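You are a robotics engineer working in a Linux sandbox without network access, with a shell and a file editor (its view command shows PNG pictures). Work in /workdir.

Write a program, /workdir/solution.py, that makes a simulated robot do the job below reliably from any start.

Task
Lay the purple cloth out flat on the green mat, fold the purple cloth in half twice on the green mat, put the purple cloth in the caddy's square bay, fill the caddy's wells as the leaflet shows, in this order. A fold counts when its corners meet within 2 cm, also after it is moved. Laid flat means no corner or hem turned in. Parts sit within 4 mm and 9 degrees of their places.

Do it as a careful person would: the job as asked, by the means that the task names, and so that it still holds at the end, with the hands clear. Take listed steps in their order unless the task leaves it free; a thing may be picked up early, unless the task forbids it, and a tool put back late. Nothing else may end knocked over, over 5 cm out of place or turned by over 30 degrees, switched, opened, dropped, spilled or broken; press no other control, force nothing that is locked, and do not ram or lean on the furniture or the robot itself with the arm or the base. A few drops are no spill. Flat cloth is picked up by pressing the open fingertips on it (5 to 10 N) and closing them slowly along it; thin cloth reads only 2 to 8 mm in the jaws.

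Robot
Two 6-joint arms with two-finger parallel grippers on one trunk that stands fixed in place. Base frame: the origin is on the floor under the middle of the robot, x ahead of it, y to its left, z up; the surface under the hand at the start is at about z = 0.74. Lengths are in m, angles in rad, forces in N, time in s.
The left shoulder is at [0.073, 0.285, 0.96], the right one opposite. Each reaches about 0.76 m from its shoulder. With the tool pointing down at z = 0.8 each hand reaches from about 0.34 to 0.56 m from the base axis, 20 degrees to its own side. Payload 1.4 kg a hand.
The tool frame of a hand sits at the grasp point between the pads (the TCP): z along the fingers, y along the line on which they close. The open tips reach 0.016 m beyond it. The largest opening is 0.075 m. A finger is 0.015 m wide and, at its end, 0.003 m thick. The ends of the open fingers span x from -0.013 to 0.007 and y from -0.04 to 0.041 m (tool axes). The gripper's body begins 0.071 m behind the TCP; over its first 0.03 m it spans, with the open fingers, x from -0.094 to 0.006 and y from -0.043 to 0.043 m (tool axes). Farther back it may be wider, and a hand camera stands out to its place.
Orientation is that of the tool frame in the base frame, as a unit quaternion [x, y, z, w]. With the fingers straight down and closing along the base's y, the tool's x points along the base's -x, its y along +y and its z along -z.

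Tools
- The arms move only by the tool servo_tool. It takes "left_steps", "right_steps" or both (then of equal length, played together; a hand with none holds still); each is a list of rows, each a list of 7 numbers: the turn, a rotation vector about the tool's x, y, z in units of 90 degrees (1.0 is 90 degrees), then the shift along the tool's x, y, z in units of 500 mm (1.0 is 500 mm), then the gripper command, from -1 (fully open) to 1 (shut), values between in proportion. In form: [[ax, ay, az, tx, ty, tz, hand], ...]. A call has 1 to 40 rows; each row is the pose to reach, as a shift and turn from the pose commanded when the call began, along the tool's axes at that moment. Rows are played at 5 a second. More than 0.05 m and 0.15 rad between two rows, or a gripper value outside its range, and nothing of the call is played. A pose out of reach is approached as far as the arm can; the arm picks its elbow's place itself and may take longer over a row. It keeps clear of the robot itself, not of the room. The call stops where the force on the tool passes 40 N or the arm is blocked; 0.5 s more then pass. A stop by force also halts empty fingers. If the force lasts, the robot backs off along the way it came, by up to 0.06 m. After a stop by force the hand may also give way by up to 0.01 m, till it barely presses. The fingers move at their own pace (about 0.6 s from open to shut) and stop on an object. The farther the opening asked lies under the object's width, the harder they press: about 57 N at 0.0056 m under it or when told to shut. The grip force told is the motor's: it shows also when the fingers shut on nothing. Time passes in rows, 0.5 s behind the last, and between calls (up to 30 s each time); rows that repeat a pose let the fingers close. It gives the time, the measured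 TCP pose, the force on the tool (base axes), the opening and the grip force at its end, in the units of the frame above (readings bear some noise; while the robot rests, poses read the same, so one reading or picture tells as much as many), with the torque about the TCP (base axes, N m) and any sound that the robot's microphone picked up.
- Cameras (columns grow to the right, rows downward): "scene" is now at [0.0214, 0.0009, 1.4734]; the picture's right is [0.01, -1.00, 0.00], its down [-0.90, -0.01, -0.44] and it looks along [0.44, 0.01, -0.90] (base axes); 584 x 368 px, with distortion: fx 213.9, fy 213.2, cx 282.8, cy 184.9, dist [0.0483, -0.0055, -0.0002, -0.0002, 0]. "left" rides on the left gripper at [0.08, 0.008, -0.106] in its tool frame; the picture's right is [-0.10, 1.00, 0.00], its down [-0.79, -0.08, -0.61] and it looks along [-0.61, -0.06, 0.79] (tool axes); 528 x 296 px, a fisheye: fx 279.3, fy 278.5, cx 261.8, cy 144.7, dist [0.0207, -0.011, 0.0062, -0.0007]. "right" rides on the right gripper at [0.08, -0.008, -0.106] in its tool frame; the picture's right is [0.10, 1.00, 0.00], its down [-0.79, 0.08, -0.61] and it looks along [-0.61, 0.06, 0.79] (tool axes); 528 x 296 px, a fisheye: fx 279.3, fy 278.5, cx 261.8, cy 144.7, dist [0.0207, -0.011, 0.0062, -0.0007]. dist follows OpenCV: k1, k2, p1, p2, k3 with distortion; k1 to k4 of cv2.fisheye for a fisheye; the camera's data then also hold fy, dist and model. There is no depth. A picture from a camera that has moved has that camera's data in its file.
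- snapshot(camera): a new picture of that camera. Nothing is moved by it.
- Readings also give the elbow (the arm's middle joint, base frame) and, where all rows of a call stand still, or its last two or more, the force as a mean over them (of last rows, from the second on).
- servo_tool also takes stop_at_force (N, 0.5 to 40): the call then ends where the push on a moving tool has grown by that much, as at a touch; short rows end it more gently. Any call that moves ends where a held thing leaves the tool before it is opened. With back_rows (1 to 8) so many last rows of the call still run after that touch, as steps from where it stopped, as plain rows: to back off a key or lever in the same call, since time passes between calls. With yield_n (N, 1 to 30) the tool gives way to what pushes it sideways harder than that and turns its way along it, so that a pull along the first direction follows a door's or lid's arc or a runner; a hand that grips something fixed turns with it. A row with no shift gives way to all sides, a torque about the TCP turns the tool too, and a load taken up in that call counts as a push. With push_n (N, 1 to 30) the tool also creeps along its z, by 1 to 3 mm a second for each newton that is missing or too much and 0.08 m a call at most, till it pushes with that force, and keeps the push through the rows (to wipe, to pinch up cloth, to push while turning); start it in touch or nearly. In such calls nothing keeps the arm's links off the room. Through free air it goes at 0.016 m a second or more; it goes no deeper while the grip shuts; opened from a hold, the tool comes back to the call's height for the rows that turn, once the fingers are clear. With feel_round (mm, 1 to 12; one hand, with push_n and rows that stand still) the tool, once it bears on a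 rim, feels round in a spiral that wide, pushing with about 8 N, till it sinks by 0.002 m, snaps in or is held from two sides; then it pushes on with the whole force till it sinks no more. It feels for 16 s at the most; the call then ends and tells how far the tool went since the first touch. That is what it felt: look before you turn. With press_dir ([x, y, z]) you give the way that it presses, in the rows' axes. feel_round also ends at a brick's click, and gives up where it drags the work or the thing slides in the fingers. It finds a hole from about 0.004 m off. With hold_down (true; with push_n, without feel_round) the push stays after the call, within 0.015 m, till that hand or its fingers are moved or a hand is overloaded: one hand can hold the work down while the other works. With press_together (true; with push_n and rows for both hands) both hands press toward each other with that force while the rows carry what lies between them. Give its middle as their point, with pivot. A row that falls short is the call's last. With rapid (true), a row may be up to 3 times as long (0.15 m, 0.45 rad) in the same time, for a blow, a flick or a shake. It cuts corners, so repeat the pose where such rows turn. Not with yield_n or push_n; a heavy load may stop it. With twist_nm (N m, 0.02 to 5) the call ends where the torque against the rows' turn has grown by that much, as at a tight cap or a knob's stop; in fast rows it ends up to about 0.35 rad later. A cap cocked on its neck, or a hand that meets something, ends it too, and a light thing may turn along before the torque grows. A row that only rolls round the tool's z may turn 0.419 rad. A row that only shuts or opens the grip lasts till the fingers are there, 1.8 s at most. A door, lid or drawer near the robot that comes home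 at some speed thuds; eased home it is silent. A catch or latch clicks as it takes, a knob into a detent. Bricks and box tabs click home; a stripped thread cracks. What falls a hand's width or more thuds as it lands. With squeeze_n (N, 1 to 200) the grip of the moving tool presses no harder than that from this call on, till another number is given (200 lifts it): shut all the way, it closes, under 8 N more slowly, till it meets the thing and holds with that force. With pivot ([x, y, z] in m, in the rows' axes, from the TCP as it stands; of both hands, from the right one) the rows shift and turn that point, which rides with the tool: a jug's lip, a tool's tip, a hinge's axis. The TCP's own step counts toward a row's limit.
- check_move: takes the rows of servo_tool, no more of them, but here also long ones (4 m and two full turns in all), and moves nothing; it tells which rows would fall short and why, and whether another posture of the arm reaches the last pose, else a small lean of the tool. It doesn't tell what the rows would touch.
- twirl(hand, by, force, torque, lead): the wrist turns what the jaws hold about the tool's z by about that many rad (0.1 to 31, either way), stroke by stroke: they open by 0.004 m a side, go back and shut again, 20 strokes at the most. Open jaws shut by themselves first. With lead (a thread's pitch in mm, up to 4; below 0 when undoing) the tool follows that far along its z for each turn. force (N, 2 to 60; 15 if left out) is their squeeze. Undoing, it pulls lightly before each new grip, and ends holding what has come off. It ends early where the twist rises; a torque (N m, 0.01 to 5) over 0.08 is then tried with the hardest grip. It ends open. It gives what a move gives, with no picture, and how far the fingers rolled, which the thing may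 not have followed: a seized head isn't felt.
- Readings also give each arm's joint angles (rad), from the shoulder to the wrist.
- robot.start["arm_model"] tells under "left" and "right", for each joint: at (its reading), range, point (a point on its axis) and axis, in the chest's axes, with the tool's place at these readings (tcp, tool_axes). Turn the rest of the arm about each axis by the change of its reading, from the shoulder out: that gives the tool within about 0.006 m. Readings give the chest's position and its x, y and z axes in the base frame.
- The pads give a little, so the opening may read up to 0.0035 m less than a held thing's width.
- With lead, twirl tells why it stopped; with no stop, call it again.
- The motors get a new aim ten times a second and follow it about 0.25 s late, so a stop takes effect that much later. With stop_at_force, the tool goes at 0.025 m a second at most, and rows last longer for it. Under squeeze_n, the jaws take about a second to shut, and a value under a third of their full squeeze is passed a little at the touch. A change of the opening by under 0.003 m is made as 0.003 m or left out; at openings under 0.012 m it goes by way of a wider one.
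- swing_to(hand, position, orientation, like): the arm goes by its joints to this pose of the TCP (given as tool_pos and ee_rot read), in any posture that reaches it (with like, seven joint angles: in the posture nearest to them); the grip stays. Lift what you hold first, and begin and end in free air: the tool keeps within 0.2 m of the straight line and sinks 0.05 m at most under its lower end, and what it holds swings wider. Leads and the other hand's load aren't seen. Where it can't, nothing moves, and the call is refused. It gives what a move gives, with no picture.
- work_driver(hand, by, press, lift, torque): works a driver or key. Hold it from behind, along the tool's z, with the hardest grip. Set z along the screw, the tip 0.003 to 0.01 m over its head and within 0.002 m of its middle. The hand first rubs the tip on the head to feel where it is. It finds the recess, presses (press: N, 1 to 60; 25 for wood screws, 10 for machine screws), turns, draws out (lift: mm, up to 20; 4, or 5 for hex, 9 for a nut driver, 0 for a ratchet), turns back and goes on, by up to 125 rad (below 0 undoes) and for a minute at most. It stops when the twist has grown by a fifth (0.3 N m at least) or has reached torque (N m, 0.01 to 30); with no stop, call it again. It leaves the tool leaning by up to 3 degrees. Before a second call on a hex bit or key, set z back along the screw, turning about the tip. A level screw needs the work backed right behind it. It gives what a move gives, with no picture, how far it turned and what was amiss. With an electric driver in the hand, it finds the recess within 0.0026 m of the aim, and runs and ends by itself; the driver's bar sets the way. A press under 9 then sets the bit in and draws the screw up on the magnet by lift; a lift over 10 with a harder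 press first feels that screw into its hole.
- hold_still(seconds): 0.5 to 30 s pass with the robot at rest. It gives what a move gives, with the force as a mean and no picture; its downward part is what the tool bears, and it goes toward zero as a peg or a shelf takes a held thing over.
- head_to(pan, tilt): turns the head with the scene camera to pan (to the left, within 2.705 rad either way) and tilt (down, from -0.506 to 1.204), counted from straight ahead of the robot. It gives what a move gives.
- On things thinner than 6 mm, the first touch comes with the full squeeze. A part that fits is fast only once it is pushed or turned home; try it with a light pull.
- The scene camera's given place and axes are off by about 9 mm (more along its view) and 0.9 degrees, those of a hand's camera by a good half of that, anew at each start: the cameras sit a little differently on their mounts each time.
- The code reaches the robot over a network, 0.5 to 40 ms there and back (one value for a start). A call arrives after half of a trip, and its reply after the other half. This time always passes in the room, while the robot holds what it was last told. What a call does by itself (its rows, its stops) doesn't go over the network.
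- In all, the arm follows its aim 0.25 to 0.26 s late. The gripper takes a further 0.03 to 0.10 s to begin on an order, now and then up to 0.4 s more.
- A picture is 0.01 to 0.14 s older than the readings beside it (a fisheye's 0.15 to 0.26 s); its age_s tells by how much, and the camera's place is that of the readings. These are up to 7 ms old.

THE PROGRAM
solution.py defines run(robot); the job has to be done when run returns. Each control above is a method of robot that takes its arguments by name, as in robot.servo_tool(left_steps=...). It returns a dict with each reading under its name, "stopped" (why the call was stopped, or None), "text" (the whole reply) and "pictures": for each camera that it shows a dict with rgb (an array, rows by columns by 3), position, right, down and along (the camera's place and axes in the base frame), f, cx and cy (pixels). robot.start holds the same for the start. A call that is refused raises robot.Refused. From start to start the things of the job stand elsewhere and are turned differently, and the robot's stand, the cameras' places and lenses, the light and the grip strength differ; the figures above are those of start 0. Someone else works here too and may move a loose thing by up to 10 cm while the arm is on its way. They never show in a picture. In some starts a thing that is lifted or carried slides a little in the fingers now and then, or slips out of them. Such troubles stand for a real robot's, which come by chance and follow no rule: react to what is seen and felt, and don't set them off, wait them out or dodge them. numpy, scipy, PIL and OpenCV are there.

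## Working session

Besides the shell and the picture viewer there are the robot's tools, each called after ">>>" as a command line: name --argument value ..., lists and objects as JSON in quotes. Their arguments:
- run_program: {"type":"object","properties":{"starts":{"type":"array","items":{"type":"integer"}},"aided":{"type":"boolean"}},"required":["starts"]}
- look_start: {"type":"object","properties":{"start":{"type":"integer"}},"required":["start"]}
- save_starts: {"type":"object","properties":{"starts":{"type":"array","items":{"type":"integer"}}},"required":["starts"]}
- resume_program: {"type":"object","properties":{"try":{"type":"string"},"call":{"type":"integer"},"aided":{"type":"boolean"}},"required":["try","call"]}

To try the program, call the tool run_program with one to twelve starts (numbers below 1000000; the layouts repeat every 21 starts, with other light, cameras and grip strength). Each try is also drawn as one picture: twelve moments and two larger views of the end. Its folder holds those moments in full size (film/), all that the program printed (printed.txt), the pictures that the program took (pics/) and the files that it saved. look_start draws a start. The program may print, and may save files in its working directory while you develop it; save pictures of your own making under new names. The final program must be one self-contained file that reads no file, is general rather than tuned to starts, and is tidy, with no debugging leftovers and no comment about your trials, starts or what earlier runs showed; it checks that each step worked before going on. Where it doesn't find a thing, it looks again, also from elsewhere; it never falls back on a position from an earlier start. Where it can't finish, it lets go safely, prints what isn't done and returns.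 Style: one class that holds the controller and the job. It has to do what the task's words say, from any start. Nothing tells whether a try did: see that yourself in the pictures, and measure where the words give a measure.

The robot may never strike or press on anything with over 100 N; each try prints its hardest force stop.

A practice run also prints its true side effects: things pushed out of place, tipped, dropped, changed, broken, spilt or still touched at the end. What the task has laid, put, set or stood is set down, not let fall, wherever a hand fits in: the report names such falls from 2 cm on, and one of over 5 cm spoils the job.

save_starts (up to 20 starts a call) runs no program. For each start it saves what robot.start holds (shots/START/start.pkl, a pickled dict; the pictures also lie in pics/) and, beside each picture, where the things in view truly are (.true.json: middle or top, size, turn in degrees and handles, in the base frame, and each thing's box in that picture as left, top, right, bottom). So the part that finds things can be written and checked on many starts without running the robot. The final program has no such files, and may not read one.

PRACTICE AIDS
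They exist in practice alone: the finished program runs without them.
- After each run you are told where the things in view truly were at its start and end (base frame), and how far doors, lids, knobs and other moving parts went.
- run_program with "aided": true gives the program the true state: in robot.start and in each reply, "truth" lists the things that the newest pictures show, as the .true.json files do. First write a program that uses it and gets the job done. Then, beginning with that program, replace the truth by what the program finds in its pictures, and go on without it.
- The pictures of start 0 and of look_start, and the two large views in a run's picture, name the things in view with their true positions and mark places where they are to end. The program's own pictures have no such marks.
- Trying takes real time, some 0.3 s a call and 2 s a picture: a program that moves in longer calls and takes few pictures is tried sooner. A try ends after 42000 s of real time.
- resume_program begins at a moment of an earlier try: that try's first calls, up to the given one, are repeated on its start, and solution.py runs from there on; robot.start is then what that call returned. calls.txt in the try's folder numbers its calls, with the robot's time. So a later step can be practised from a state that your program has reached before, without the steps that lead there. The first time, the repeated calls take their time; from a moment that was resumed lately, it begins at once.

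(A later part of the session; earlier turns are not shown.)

```bash
cd /workdir && for d in runs/04[1-4]_* runs/046_* runs/049_*; do echo -n "${d:5} "; grep -v MARK $d/dbg.txt | tail -7 | tr '\n' ';' | cut -c1-260; done
```

```text
041_start3 ;depths [-0.  3. 25. 25.];down right tip [-145, -218, 763] w 74.9 F [-2.1, -1.3, 6.3] y_z -0.60 x_z 0.00 n 86;mid right tip [-134, -203, 748] w 18.7 F [-2.6, -4.5, 3.5] y_z -0.60 x_z 0.00 n 87;shut right tip [-126, -195, 753] w 8.3 F [-3.1, -3.1, 2.9] y_z -0.6
042_start11 depths [ 0. 26. 36. 11.];down right tip [-117, -107, 763] w 74.8 F [-2.9, -2.2, 6.5] y_z 0.60 x_z 0.00 n 85;  ! 86 servo_tool stopped in row 9 (right hand): the force on the tool passed its limit at 40 N (the readings are from after the stop); the commanded po
043_start0 w2.3;w2.3;fold1 [[-83, -196, 750], [-116, 96, 753], [-112, 109, 745], [-94, -189, 745]] open 0.54 top 0.759;w4.0;fold2 [[-85, -192, 750], [-87, -195, 756], [-87, -180, 763], [-95, -189, 745]] open 0.28 top 0.782;w7.6;stow [[-41, -560, 753], [-38, -560, 759], [
043_start11 w3.8;w2.4;fold1 [[-137, -91, 752], [-147, 198, 753], [-143, 209, 745], [-137, -90, 746]] open 0.51 top 0.774;w4.6;fold2 [[-143, -85, 751], [-124, -105, 755], [-111, -77, 774], [-137, -89, 746]] open 0.28 top 0.783;w7.0;stow [[-70, -510, 781], [-49, -544, 755],
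043_start13 w2.3;fold1 [[-159, -67, 754], [-136, 226, 751], [-126, 238, 744], [-165, -59, 746]] open 0.53 top 0.761;  ! 120 servo_tool stopped in row 3 (left hand): the held thing left the tool; the commanded pose is now the measured one [];w4.1;fold2 [[-164, -66, 749], [
043_start19 w3.2;w2.6;laid 1 [[-152, -133, 744], [-80, 151, 747], [203, 78, 744], [133, -215, 744]] open 0.98 top 0.752;EXC Trouble('the cloth slipped out of the fingers') ['experiment:1430', 'fold_first:1283', 'carry_hem:1227', 'carry:1100'];
043_start3 w2.5;w2.5;fold1 [[-173, -206, 750], [-196, 85, 753], [-197, 96, 745], [-186, -204, 745]] open 0.55 top 0.759;w5.0;fold2 [[-179, -197, 750], [-183, -188, 755], [-190, -170, 763], [-186, -204, 745]] open 0.29 top 0.784;w6.8;stow [[-43, -532, 764], [-35, -526, 76
043_start8 w2.0;w2.4;fold1 [[-164, -211, 756], [-185, 84, 756], [-192, 98, 747], [-189, -201, 745]] open 0.56 top 0.761;w4.1;fold2 [[-177, -189, 750], [-186, -206, 749], [-196, -186, 758], [-188, -200, 746]] open 0.29 top 0.782;w7.1;stow [[-43, -534, 748], [-50, -551, 74
044_start11 w2.4 [-156, -89, 753];laid 1 [[-174, -98, 744], [-173, 196, 748], [125, 207, 744], [126, -94, 744]] open 1.0 top 0.75;pin [[-151, 182, 743], [-151, -85, 740]];w2.4 [-143, 190, 755];w3.0 [-111, -86, 755];fold1 [[-129, -95, 751], [-155, 202, 753], [-165, 187, 74
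044_start19   ! 80 servo_tool None [('left hand out of reach, approached as far as the arm can', "row 4 (row 4: the arm would meet the robot's body; short by 0.006 m and 0.0 rad)")];  ! 85 servo_tool None [('left hand out of reach, approached as far as the arm can', "row 
044_start3 w2.2 [-175, -185, 753];laid 1 [[-195, -193, 749], [-198, 96, 749], [95, 97, 744], [104, -202, 744]] open 0.98 top 0.749;pin [[-173, 84, 743], [-171, -178, 746]];w2.2 [-149, 81, 756];w3.6 [-132, -185, 757];fold1 [[-166, -193, 755], [-159, 96, 756], [-171, 85, 7
044_start8 w2.0 [-174, -191, 751];laid 1 [[-180, -187, 744], [-194, 92, 752], [103, 124, 744], [120, -176, 744]] open 0.98 top 0.761;pin [[-172, 83, 744], [-157, -173, 743]];w1.3 [-148, 91, 754];w4.3 [-133, -179, 755];fold1 [[-175, -186, 749], [-158, 101, 761], [-168, 94
046_start12   ! 49 servo_tool None [('left hand out of reach, approached as far as the arm can', "row 1 (row 1: the arm would meet the robot's body; short by 0.01 m and 0.0 rad)")];  ! 50 servo_tool None [('left hand out of reach, approached as far as the arm can', "row 1
046_start3 d19 l28 | l pin 20 -28 w2.9 land 15 -28 | r pin 20 29 w6.8 land 18 25;  ! 255 servo_tool stopped in row 4 (right hand): the held thing left the tool; the commanded pose is now the measured one [];the cloth slipped out of the fingers;d15 l28 | l pin 14 -28 w2.2
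046_start8 EXC Trouble('the left hand missed its corner of the cloth') ['experiment:1444', 'spread:1278', 'take_corner:1253'];
046_start9   ! 49 servo_tool None [('left hand out of reach, approached as far as the arm can', "row 2 (row 2: the arm would meet the robot's body; short by 0.011 m and 0.0 rad)")];  ! 50 servo_tool None [('left hand out of reach, approached as far as the arm can', "row 
049_start1 laid 1 [[-121, -126, 744], [-108, 172, 747], [177, 179, 744], [181, -121, 744]] open 1.0 top 0.758;!143 4 (right hand): the held thing left the tool;
049_start14 laid 1 [[-190, -195, 746], [-201, 92, 752], [93, 107, 744], [111, -193, 744]] open 0.98 top 0.752;
049_start15 laid 1 [[-189, -198, 748], [-194, 90, 747], [103, 95, 744], [111, -206, 744]] open 1.0 top 0.748;!124 5 (right hand): the held thing left the tool;!177 5 (right hand): the held thing left the tool;!194 6 (right hand): the held thing left the tool;!252 4 (right
049_start16 laid 1 [[-150, -127, 744], [-135, 166, 747], [162, 166, 744], [149, -134, 744]] open 0.99 top 0.749;!105 4 (right hand): the held thing left the tool;!122 6 (right hand): the held thing left the tool;!155 3 (right hand): the held thing left the tool;!262 4 (ri
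049_start20 EXC Trouble('the left hand missed its corner of the cloth') ['experiment:1452', 'spread:1286', 'take_corner:1260'];
049_start4 laid 1 [[-183, -198, 744], [-198, 89, 747], [99, 110, 744], [118, -190, 744]] open 0.99 top 0.75;!172 6 (left hand): the held thing left the tool;!191 7 (left hand): the force on the tool passed its limit at 43 N (the readings are from after the stop);!261 5 (
```

```bash
cd /workdir && ls && wc src/*.py && cat src/p0_head.py
```

```text
__pycache__
d2.sh
d3.sh
dbg.sh
dd.sh
dev
mk.sh
pics
runs
safe_169.py
shots
solution.py
src
start0
view
   100    938   6130 src/p0_head.py
   257   1445  10895 src/p1_geo.py
   415   3025  23005 src/p2_vis.py
   350   2235  20165 src/p3_ctl.py
   102    626   5708 src/p3z_world.py
   494   3704  30993 src/p4_cloth.py
   303   2046  18445 src/p5_parts.py
    32    119   1395 src/p6_job.py
     4      3     43 src/tail.py
  2057  14141 116779 total
"""Lay the purple cloth flat, fold it twice, stow it in the caddy and fill the caddy's wells.

The green mat anchors the frame in which everything is measured. Each hand picture is
registered on the edges of the mat and the caddy, and these registrations keep a model of
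each arm's errors up to date, so that all goals can be given as true poses.
"""
from collections import namedtuple
from contextlib import contextmanager, suppress
from functools import lru_cache
from itertools import combinations, product
from types import SimpleNamespace

import cv2
import numpy as np
from scipy.optimize import least_squares
from scipy.spatial.distance import cdist
from scipy.spatial.transform import Rotation

# ---- The robot -------------------------------------------------------------------------
SIDE = {"left": 1, "right": -1}
JOINT_RANGE = np.array([[-2.583, 3.019], [-1.536, 2.059], [0.035, 3.054],
                        [-1.536, 1.536], [0.035, 3.107], [-2.059, 2.059]])
JOINT_LAG = np.array([0.005, 0.016, 0.012, 0.007, 0.007, 0.006])
MOST_ROLL = 1.92
UPPER_ARM, FOREARM, WRIST_DROP = 0.264, np.array([0.245, 0.0, 0.06]), 0.074
WRIST_TO_TCP = np.array([0.0439, 0.0, 0.1663])
DOWN = np.diag([-1.0, 1.0, -1.0])
UP = np.array([0.0, 0.0, 1.0])
FULL_OPENING = 0.075
TIP = np.array([0.0, 0.0, 0.016])
# Outline of the finger on the +y side as the hand camera sees it; y counts from its pad.
FINGER = np.array([[0.0082, 0.0221, -0.0532], [0.0072, 0.0071, -0.0141], [0.0054, 0.0033, 0.016],
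                   [0.0046, 0.0007, 0.016], [-0.0052, 0.0006, 0.016], [-0.0166, 0.0003, 0.0004],
                   [-0.0393, 0.0008, -0.0276]])
# Balls round the wrist, the gripper, its camera and its fingers: place in the tool frame and radius.
HAND_BALLS = np.array([[-0.045, 0, -0.167, 0.055], [-0.042, 0, -0.068, 0.08], [0.082, 0, -0.118, 0.04], [-0.017, 0, -0.003, 0.052]])
SHOULDER_PLATE = ([-1, -0.42, 0.8], [0.146, 0.42, 0.845])
# Spread of an arm's errors: joint zeros, sag of joints 2 to 5, base place and tilt, tool place and tilt.
ARM_SPREAD = np.array([0.02, 0.03, 0.03, 0.04, 0.04, 0.04, 0.003, 0.003, 0.015, 0.015,
                       0.02, 0.02, 0.01, 0.012, 0.015, 0.02, 0.002, 0.002, 0.003, 0.007, 0.007, 0.007])

# ---- The things of the job -------------------------------------------------------------
TABLE_Z, MAT_Z, MAT_HALF = 0.74, 0.741, 0.22
# The caddy's own frame: x away from the robot, y from the wells towards the square bay.
CADDY_HALF = np.array([0.0965, 0.1575])
BAY_MIDDLE, BAY_HALF, BAY_Z, WALL_Z = np.array([0.0, 0.061]), 0.0925, 0.745, 0.77
BLOCK_Z, WELL_Z = 0.766, 0.746
WELLS = np.array([[-0.060, -0.0665, 0.026], [0.002, -0.0665, 0.023], [0.060, -0.0665, 0.020],
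                  [-0.068, -0.1265, 0.012], [-0.027, -0.1265, 0.014], [0.018, -0.1265, 0.016],
                  [0.066, -0.1265, 0.018]])
# The hands keep out of the room behind the caddy, where the leaflet leans.
LEAFLET_ROOM = ([0.135, -0.3, 0], [1, 0.3, 1.02])
# The parts in the leaflet's order. For shares of the height, `profile` gives the share of the radius, `band` the
# edges of a label, and `looks` the logarithms of red and blue over green and the brightness beside the table's.
Part = namedtuple("Part", "name step well radius height profile band looks")
TIN = (0, 0.91), (0.04, 0.97), (0.72, 0.97), (0.74, 1), (0.96, 1), (1, 0.94)
BOTTLE = (0, 0.9), (0.02, 1), (0.72, 1), (0.82, 0.58), (0.98, 0.58), (1, 0.52)
BRUSH = (0, 0.88), (0.02, 1), (0.6, 1), (0.62, 0.93), (0.74, 0.86), (0.98, 0.98), (1, 0.9)
PARTS = (
    Part("chrome paste tin", 1, 1, 0.022, 0.040, TIN, (), ((0.4, 0.7, 0, 0.22), (0.7, 0.8, 0, 0.22), (1, 0.75, 0.03, 0.5))),
    Part("wax tin", 1, 0, 0.025, 0.040, TIN, (), ((0.4, 0.17, -0.4, 0.28), (0.7, 0.17, -0.45, 0.28), (1, 0.17, -0.35, 0.62))),
    Part("alloy polish bottle", 2, 2, 0.019, 0.085, BOTTLE, (0.46, 0.6),
         ((0.12, 0, -0.02, 0.55), (0.36, 0, -0.02, 0.67), (0.53, 0, -0.02, 0.34), (0.68, 0, 0, 0.75), (0.9, 0, 0, 0.85), (1, 0, 0, 1.3))),
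    Part("spoke brush", 3, 4, 0.013, 0.075, BRUSH, (0.61, 0.74),
         ((0.15, 0.22, -0.36, 0.33), (0.48, 0.22, -0.36, 0.36), (0.88, 0.04, -0.03, 0.2), (1, 0.06, -0.04, 0.34))),
    Part("touch-up paint bottle", 3, 3, 0.011, 0.060, BOTTLE, (0.44, 0.7),
         ((0.15, 0, -0.03, 0.22), (0.56, 0, 0, 0.55), (0.85, 0, 0, 0.2), (1, 0, 0, 0.33))),
    Part("saddle soap bottle", 4, 6, 0.017, 0.080, BOTTLE, (0.24, 0.41),
         ((0.12, -0.3, -0.22, 0.27), (0.32, -0.05, -0.05, 0.5), (0.52, -0.4, -0.28, 0.3), (0.68, -0.4, -0.28, 0.32),
          (0.9, -0.48, -0.32, 0.3), (1, -0.4, -0.26, 0.52))),
    Part("visor spray bottle", 4, 5, 0.015, 0.090, BOTTLE, (0.24, 0.4),
         ((0.12, -0.22, 0.33, 0.3), (0.32, -0.03, 0.05, 0.55), (0.52, -0.28, 0.42, 0.36), (0.68, -0.3, 0.44, 0.37),
          (0.9, -0.4, 0.52, 0.33), (1, -0.3, 0.46, 0.54))))
CLOTH_SIDE, CLOTH_Z, STRIP_Z, STACK_Z, RAISED_Z = 0.30, 0.745, 0.747, 0.755, 0.763
# A part is tilted by this angle as it enters its well.
DIP = 0.13
# The least x at which an upright hand can pinch a hem beside the robot's shoulder plate.
NEAREST_CORNER = (0.28, 0.32, 0.39, 0.45), (0.22, 0.25, 0.25, 0.215)
# In a bite at the cloth's edge, the outer fingertip comes down this far beside it.
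OUTSIDE = 0.011
CORNER_BITE, STRIP_BITE = 0.021, 0.029
# A bite at a corner takes up this much of the cloth's length.
PLEAT = {"left": 0.013, "right": 0.023}
SPLAY = 0.1
# In the second fold, the fingers take the end of the strip this far from its corners.
STRIP_GRIP = 0.062
STACK_BITE, STACK_TILT, STOW_OPENING = 0.027, 0.15, 0.046
# The folded cloth is drawn by a spot this far from the middle of its edge, away from the stiff closed corner.
STOW_ASIDE = -0.01
# It trails as if it ran on an axle this far behind the fingers.
TOWED_LENGTH = 0.1
# In the first fold, the hands start to lay the hanging cloth down this far before the middle of its place.
STRIP_START = 0.155
# A corner of the cloth's outline as seen from `eye`; `share` tells how much of a disc round it is cloth.
Corner = namedtuple("Corner", "point outward share eye")


class Trouble(Exception):
    """A step did not work out."""
```

```bash
cd /workdir && cat src/p3_ctl.py
```

```text
class Packer:
    """Controls the two arms and does the job with them."""

    def __init__(self, robot):
        self.robot = robot
        self.reply = robot.start
        self.command = {hand: self.joints(hand) for hand in SIDE}
        self.adrift = set(SIDE)
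        self.opening = {hand: FULL_OPENING for hand in SIDE}
        self.errors = {hand: np.zeros(len(ARM_SPREAD)) for hand in SIDE}
        self.mount = {hand: camera_on_tool(hand, np.zeros(6)) for hand in SIDE}
        self.sightings = {hand: [] for hand in SIDE}
        self.scene_change = np.zeros(6)
        self.pan = self.gaze = None
        self.mat = self.sheet = None
        self.caddy = None
        self.folds = 0
        self.poses, self.held = {}, {}
        self.seated, self.lost = [], {}

    # ---- Moving the arms ---------------------------------------------------------------
    def read_pose(self, hand):
        return (np.array(self.reply[hand + "_tool_pos"], float),
                Rotation.from_quat(self.reply[hand + "_ee_rot"]).as_matrix())

    def joints(self, hand):
        return inverse(hand, self.read_pose(hand))[0]

    def pose(self, hand):
        """The true place of the fingertips and the tool's true axes, as far as they are known."""
        point, axes = true_pose(hand, self.joints(hand), self.errors[hand])
        return point + axes @ TIP, axes

    def width(self, hand):
        return self.reply[hand + "_gripper_width"]

    def solve(self, hand, pose):
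        """The joint readings at which the fingertips are truly at `pose`, and the reach left over."""
        goal = reading = pose[0] - pose[1] @ TIP, pose[1]
        for _ in range(3):
            q = inverse(hand, reading)[0]
            read, true = forward(hand, q), true_pose(hand, q, self.errors[hand])
            reading = goal[0] + read[0] - true[0], read[1] @ true[1].T @ goal[1]
        return inverse(hand, reading)

    def reach(self, hand, tip, axes, spare=0.08, give=0.0):
        """The pose with the fingertips at `tip` that the arm can take with the least change of `axes`.

        Where no axes will do, the tips may fall short by up to `give`.
        """
        q = self.solve(hand, (tip, axes))[0]
        read, true = forward(hand, q), true_pose(hand, q, self.errors[hand])
        across, stretch = towards(bearing(hand, tip) - np.pi / 2), unit(np.cross(axes[:, 2], tip - arm_base(hand)))
        for lean, hinge in product(np.arange(0, 1.5, 0.02), (stretch, -across, across, towards(np.pi / 2))):
            trial = turn(lean * hinge) @ axes
            for _ in range(2):
                q, margin = inverse(hand, (tip - trial @ TIP + read[0] - true[0], read[1] @ true[1].T @ trial))
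                trial = trial @ about_z(SIDE[hand] * (q[5] - np.clip(q[5], -MOST_ROLL, MOST_ROLL)))
            if margin > spare - 0.05 and self.solve(hand, (tip, trial))[1] > spare:
                return tip, trial
        if give > 0:
            return self.reach(hand, tip + 0.006 * unit(arm_base(hand) + [0.3, 0, 0] - tip), axes, spare, give - 0.006)
        raise Trouble(f"the {hand} hand cannot reach {np.round(tip, 2).tolist()}")

    def choose(self, hand, options, opening, moved=(), room=(-1, 0.004)):
        """The cheapest of these options (cost, poses, ...) whose poses the arm reaches with room for fingers and hand."""
        for option in sorted(options, key=lambda option: option[0]):
            if all(inverse(hand, (pose[0] - pose[1] @ TIP, pose[1]))[1] > -0.2 and self.solve(hand, pose)[1] > 0.1
                   and np.greater(self.clearance(pose, opening, moved), room).all() for pose in option[1]):
                return option[1:]
        raise Trouble(f"the {hand} hand has no pose with enough room")

    def play(self, commands, openings=None, **options):
        """Plays equally long lists of joint commands. Tells whether they ran to their end."""
        count = len(next(iter(commands.values())))
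        table = {hand: np.c_[np.r_[[self.command[hand]], rows],
                             np.r_[self.opening[hand],
                                   np.broadcast_to((openings or {}).get(hand, self.opening[hand]), count)]]
                 for hand, rows in commands.items()}

        def rows_at(hand, times):
            rows = np.array([np.interp(times, np.arange(count + 1), column) for column in table[hand].T]).T
            return rows, [forward(hand, row)[:2] for row in rows]

        times = np.arange(count + 1.0)
        for limits in ((0.047, 0.142), (0.049, 0.147), (0.049, 0.147)):
            sizes = np.max([[stride(a, b, *limits) for a, b in zip(poses, poses[1:])]
                            for _, poses in (rows_at(hand, times) for hand in table)], 0)
            times = np.concatenate([[0]] + [np.linspace(a, b, int(size) + 2)[1:] for a, b, size in zip(times, times[1:], sizes)])
        for chunk in np.array_split(times[1:], (len(times) + 38) // 40):
            steps = {}
            for hand in table:
                (point, axes, _), (rows, poses) = forward(hand, self.command[hand]), rows_at(hand, chunk)
                steps[hand + "_steps"] = [np.r_[turn_of(axes.T @ pose[1]) / (np.pi / 2), axes.T @ (pose[0] - point) / 0.5,
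                                                np.clip(1 - 2 * row[6] / FULL_OPENING, -1, 1)].tolist() for row, pose in zip(rows, poses)]
                self.command[hand], self.opening[hand] = rows[-1, :6], rows[-1, 6]
            self.reply = self.robot.servo_tool(**steps, **options)
            cut_short = self.reply["stopped"] or any("out of reach" in key for key in self.reply)
            if cut_short or "push_n" in options:
                self.command.update({hand: self.joints(hand) for hand in commands})
                self.adrift |= set(commands)
            if cut_short:
                return False
        return True

    def drive(self, paths, openings=None, rest=0, **options):
        """Takes the joints along their paths, leading each by as much as its friction holds it back."""
        commands = {}
        for hand, path in paths.items():
            last = self.joints(hand)
            lead, commands[hand] = self.command[hand] - last, []
            limits = np.clip(lead, -1.7 * JOINT_LAG, -JOINT_LAG), np.clip(lead, JOINT_LAG, 1.7 * JOINT_LAG)
            for q in list(path) + [path[-1]] * rest:
                lead, last = np.clip(lead + 3 * (q - last), *limits), q
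                commands[hand].append(q + lead)
        return self.play(commands, openings, **options)

    def follow(self, routes, step=0.03, openings=None, rest=0, adapt=False, **options):
        """Moves the fingertips in straight lines, the hands passing their n-th poses together.

        With `adapt` the hands lean and roll away from the given axes where their reach calls for it.
        """
        paths, last = {hand: [] for hand in routes}, {hand: self.pose(hand) for hand in routes}
        for stage in zip(*routes.values()):
            goals = dict(zip(routes, stage))
            count = 1 + int(max(stride(last[hand], goals[hand], step, min(0.12, 6 * step)) for hand in goals))
            for hand, goal in goals.items():
                poses = [between(last[hand], goal, (i + 1) / count) for i in range(count)]
                paths[hand] += [self.solve(hand, self.reach(hand, *pose, give=0.03) if adapt else pose)[0]
                                for pose in poses]
            last = goals
        return self.drive(paths, openings, rest, **options)

    def swing(self, goals, openings=None, rest=0):
        """Moves the hands through free air, each joint turning evenly."""
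        ends = {hand: (self.joints(hand), self.solve(hand, goal)[0]) for hand, goal in goals.items()}
        count = 1
        for hand in goals:
            poses = [forward(hand, q)[:2] for q in np.linspace(*ends[hand], 9)]
            count = max(count, 1 + int(8 * max(stride(a, b, 0.045, 0.135) for a, b in zip(poses, poses[1:]))))
        return self.drive({hand: np.linspace(*ends[hand], count + 1)[1:] for hand in goals}, openings, rest)

    def settle(self, goals, tolerance=0.0015, tries=3):
        """Works off what the joints' friction leaves between the fingertips and their goal points."""
        for _ in range(tries):
            commands = {}
            for hand, goal in goals.items():
                miss, (point, axes), q = goal - self.pose(hand)[0], self.read_pose(hand), self.joints(hand)
                if np.linalg.norm(miss) > tolerance:
                    change = inverse(hand, (point + miss, axes))[0] - q
                    slack = np.maximum(JOINT_LAG - np.sign(change) * (self.command[hand] - q), 0)
                    commands[hand] = [self.command[hand] + change + 0.8 * slack * np.clip(change / 0.002, -1, 1)]
            if not commands or not self.play(commands):
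                return

    def press(self, hands, force=7.0):
        """Lowers fingertips that are about to touch till they bear on what lies under them."""
        heights = {hand: np.inf for hand in hands}
        for _ in range(8):
            commands = {}
            for hand, before in heights.items():
                heights[hand], push = self.pose(hand)[0][2], self.reply[hand + "_force"][2]
                if push < force or (push < 2 * force and before - heights[hand] > 0.0012):
                    point, axes, _ = forward(hand, self.command[hand])
                    depth = np.clip(0.0015 * (force - push), 0.003, 0.008)
                    commands[hand] = [inverse(hand, (point - depth * UP, axes))[0]]
            if not commands or not self.play(commands):
                return

    def grip(self, openings, rows=1, **options):
        widths = {hand: np.linspace(self.opening[hand], end, rows + 1)[1:] for hand, end in openings.items()}
        return (self.play({hand: [self.command[hand]] * rows for hand in openings}, widths, **options)
                or self.play({hand: [self.command[hand]] for hand in openings}, openings, **options))

    def rise(self, *hands, z=0.9):
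        """Lifts the hands clear, and there pins down any command that a stop has left unknown."""
        poses = {hand: self.pose(hand) for hand in hands}
        routes = {hand: [(at_height(tip, z), axes)] for hand, (tip, axes) in poses.items() if tip[2] < z - 0.01}
        if routes:
            self.follow(routes, 0.03, adapt=True)
        for hand in sorted(self.adrift & set(hands)):
            q = self.joints(hand)
            with suppress(self.robot.Refused):
                self.reply = self.robot.swing_to(
                    hand=hand, position=list(self.reply[hand + "_tool_pos"]),
                    orientation=list(self.reply[hand + "_ee_rot"]), like=list(self.reply[hand + "_joint angles"]))
                self.command[hand] = q
                self.adrift.remove(hand)

    def park(self, *hands):
        """Takes the hands out of the scene camera's sight."""
        hands = hands or tuple(SIDE)
        self.rise(*hands)
        self.swing({hand: (arm_base(hand) + [0.02, 0.23 * SIDE[hand], 0.015], tool_axes(1.48 * SIDE[hand], 0.1))
                    for hand in hands}, {hand: FULL_OPENING for hand in hands})

    # ---- Looking -----------------------------------------------------------------------
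    def snapshot(self, camera):
        view = make_view(self.robot.snapshot(camera=camera)["pictures"][camera])
        if camera in SIDE:
            read_axes = view.pose[1] @ camera_on_tool(camera, np.zeros(6))[1].T
            view.joints, view.opening = inverse(camera, (self.read_pose(camera)[0], read_axes))[0], self.width(camera)
        return view

    def landmarks(self, eye, things):
        edges = mat_edges(self.mat) if "mat" in things else []
        if "caddy" in things and np.linalg.norm(eye[:2] - self.caddy[:2]) < 0.42:
            edges += caddy_edges(self.caddy, eye, self.seated)
        return edges

    def turn_head(self, pan):
        if pan != self.pan:
            self.robot.head_to(pan=float(pan), tilt=1.0)
            self.reply, self.pan = self.robot.hold_still(seconds=0.5), pan

    def scene(self, aside=0.0):
        """A picture from the head, registered on the mat."""
        self.turn_head(self.gaze + aside)
        view = self.snapshot("scene")
        given = view.pose

        def pose_for(change):
            return compose(given, nudged((np.zeros(3), np.eye(3)), self.scene_change + change))

        change, _, count = fit_edges(view, pose_for, lambda eye: mat_edges(self.mat),
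                                     np.array([0.002] * 3 + [0.004] * 3), (4, 2.5))
        view.pose = pose_for(change if count > 30 else np.zeros(6))
        return view

    def look(self, hand, things=("mat", "caddy")):
        """A picture from a resting hand, registered on the edges of these things."""
        self.reply = self.robot.hold_still(seconds=0.5)
        view = self.snapshot(hand)
        self.register(hand, view, things)
        return view

    def register(self, hand, view, things, coarse=False):
        """Finds the hand's true pose from its picture, and learns the arm's errors from it."""
        mount = self.mount[hand]
        tool, fingers = true_pose(hand, view.joints, self.errors[hand]), hand_mask(view, mount, view.opening)
        view.pose = compose(tool, mount)
        view.hidden = np.max([fingers] + [part_mask(view, part, compose(tool, (foot + TIP, axes))) for part, (foot, axes) in self.held.items()]
                             + [part_mask(view, part, pose) / 2 for part, pose in self.poses.items() if part not in self.held], 0)
        spread, reaches, rings = np.array([0.003] * 3 + [0.007] * 3), (7, 4, 2.5), 1 if "mat" in things else 2
        if coarse:
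            spread, reaches, rings = np.array([0.015] * 3 + [0.05] * 3), (45, 30, 18, 10, 6, 3, 2.5), 0
        change, weight, view.support = search_edges(view, lambda change: compose(nudged(tool, change), mount),
                                                    lambda eye: self.landmarks(eye, things), spread, reaches, rings)
        view.tool, view.hidden = nudged(tool, change), fingers
        view.pose = compose(view.tool, mount)
        if view.support >= 25:
            certainty = np.linalg.inv(4 * np.linalg.inv(weight + np.diag(spread ** -2.0) / 50)
                                      + np.diag([0.0008] * 3 + [0.002] * 3) ** 2)
            self.sightings[hand].append((view.joints, view.tool, np.linalg.cholesky(certainty).T))
            self.fit_arm(hand)

    def fit_arm(self, hand):
        """Fits the arm's errors to its sightings, most closely in postures like the last one."""
        errors, last = self.errors[hand], self.sightings[hand][-1][0]
        for _ in range(3):
            slopes, misses = [np.diag(1 / ARM_SPREAD)], [-errors / ARM_SPREAD]
            for q, seen, weight in self.sightings[hand][-40:]:
                pose, slope = true_pose(hand, q, errors, slopes=True)
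                miss = weight @ np.r_[seen[0] - pose[0], turn_of(seen[1] @ pose[1].T)]
                trust = 1 / np.sqrt(1 + miss @ miss / 12) / np.hypot(1, np.linalg.norm(q - last) / 0.3)
                slopes.append(trust * weight @ slope)
                misses.append(trust * miss)
            errors = errors + np.linalg.lstsq(np.concatenate(slopes), np.concatenate(misses), rcond=None)[0]
        self.errors[hand] = errors

    def viewpoint(self, hand, target, away=0.3, roll=0.0, lowest=0.865, slant=0.0):
        """A reachable pose from which the hand's camera sees `target` just clear of the fingertips."""
        facing, (eye, lens) = bearing(hand, target), self.mount[hand]
        sight, options = unit(lens @ [0, -0.27, 1]), []
        for swivel, lean in product((0, 0.5, -0.5, 1, -1), np.arange(-0.7, 0.75, 0.05)):
            axes = tool_axes(facing, lean, roll + swivel)
            cost = abs(np.arccos(-(axes @ sight)[2]) - slant) + abs(swivel)
            options += [(cost + 3 * extra, (target - axes @ (eye + (away + extra) * sight - TIP), axes))
                        for extra in np.arange(0, 0.2, 0.02)]
        for _, pose in sorted(options, key=lambda option: option[0]):
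            if pose[0][2] >= lowest and distance(hand, pose[0]) > 0.15 and inverse(hand, (pose[0] - pose[1] @ TIP, pose[1]))[1] > 0.25:
                return pose
        raise Trouble(f"the {hand} hand cannot look at {np.round(target, 2).tolist()}")

    def find_mat(self):
        """Turns the head till the mat is found, then centres it between mat and caddy."""
        for pan in (0.0, 0.6, -0.6):
            self.turn_head(pan)
            view = self.snapshot("scene")
            steps = np.arange(-1.0, 1.0, 0.004)
            points = grid((0, 0, 0), steps[steps > 0.05], steps, MAT_Z)
            green = cv2.morphologyEx((sample(view.green, project(view, points)) > 0.5).astype(np.uint8),
                                     cv2.MORPH_OPEN, np.ones((5, 5), np.uint8))
            count, labels, stats, _ = cv2.connectedComponentsWithStats(green)
            if count < 2 or stats[1:, 4].max() * 0.004 ** 2 < 0.08:
                continue
            patch = points[labels == 1 + stats[1:, 4].argmax()]
            yaw = wrap(np.radians(cv2.minAreaRect(patch[:, :2].astype(np.float32))[2]), np.pi / 2)
            square = local(patch, (0, 0, yaw))
            middle = place([square[:, 0].max() - MAT_HALF, square[:, 1].min() + MAT_HALF, 0], (0, 0, yaw))
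            self.mat = np.r_[middle[:2], yaw]
            self.gaze = heading(place([0, -0.2, TABLE_Z], self.mat))
            self.turn_head(self.gaze)
            view = self.snapshot("scene")
            given, frame = view.pose, self.mat

            def pose_for(change):
                eye, axes = compose(given, nudged((np.zeros(3), np.eye(3)), change))
                moved = frame + change[6:]
                return place(local(eye, moved), frame), about_z(-change[8]) @ axes

            change, _, count = fit_edges(view, pose_for, lambda eye: mat_edges(frame),
                                         np.array([0.007] * 3 + [0.01] * 3 + [0.05, 0.05, 0.1]), (12, 7, 4, 2.5))
            if count > 60:
                self.mat, self.scene_change = frame + change[6:], change[:6]
                return
        raise Trouble("the green mat is not to be seen")

    def calibrate(self, hand):
        """Learns how the camera sits on the hand and how the arm errs, from views of the mat."""
        corner = place([-0.08, -0.1 if hand == "left" else -0.22, MAT_Z], self.mat)
        shots = [(corner, 0.36, 0.0, 0.6), (corner, 0.36, 1.0, 0.6), (corner, 0.36, -1.0, 0.6),
                 (place([0.18, -0.2, MAT_Z], self.mat), 0.3, 0.0, 0.8),
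                 (place([0.16, 0.16 if hand == "left" else -0.2, MAT_Z], self.mat), 0.3, 0.5 * SIDE[hand], 0.5),
                 (place([-0.15, -0.2, MAT_Z], self.mat), 0.3, -0.4, 0.3)]
        views = []
        for target, away, roll, slant in shots:
            with suppress(Trouble):
                pose = self.viewpoint(hand, target, away, roll, 0.885, slant)
                self.swing({hand: pose}, {hand: 0.0 if len(views) % 2 else FULL_OPENING}, rest=2)
                views.append(self.snapshot(hand))
        shift, spread = np.zeros(6), np.array([0.004] * 3 + [0.006] * 3)
        for reach in (22, 12, 6, 3, 2):
            matches = [(view, *match_edges(view, finger_edges(view.opening), reach, camera_on_tool(hand, shift)))
                       for view in views]

            def misfit(trial):
                mount = camera_on_tool(hand, trial)
                return np.concatenate([((project(view, points, mount) - pixels) * normals).sum(1) * 4 / reach
                                       for view, points, pixels, normals in matches] + [trial / spread])

            shift = least_squares(misfit, shift, loss="soft_l1", x_scale=spread).x
        self.mount[hand] = camera_on_tool(hand, shift)
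        for coarse in (True, True, False):
            self.sightings[hand] = []
            for view in views:
                self.register(hand, view, ("mat",), coarse)
        if len(self.sightings[hand]) < 3:
            raise Trouble(f"the {hand} hand's camera does not find the mat")
```

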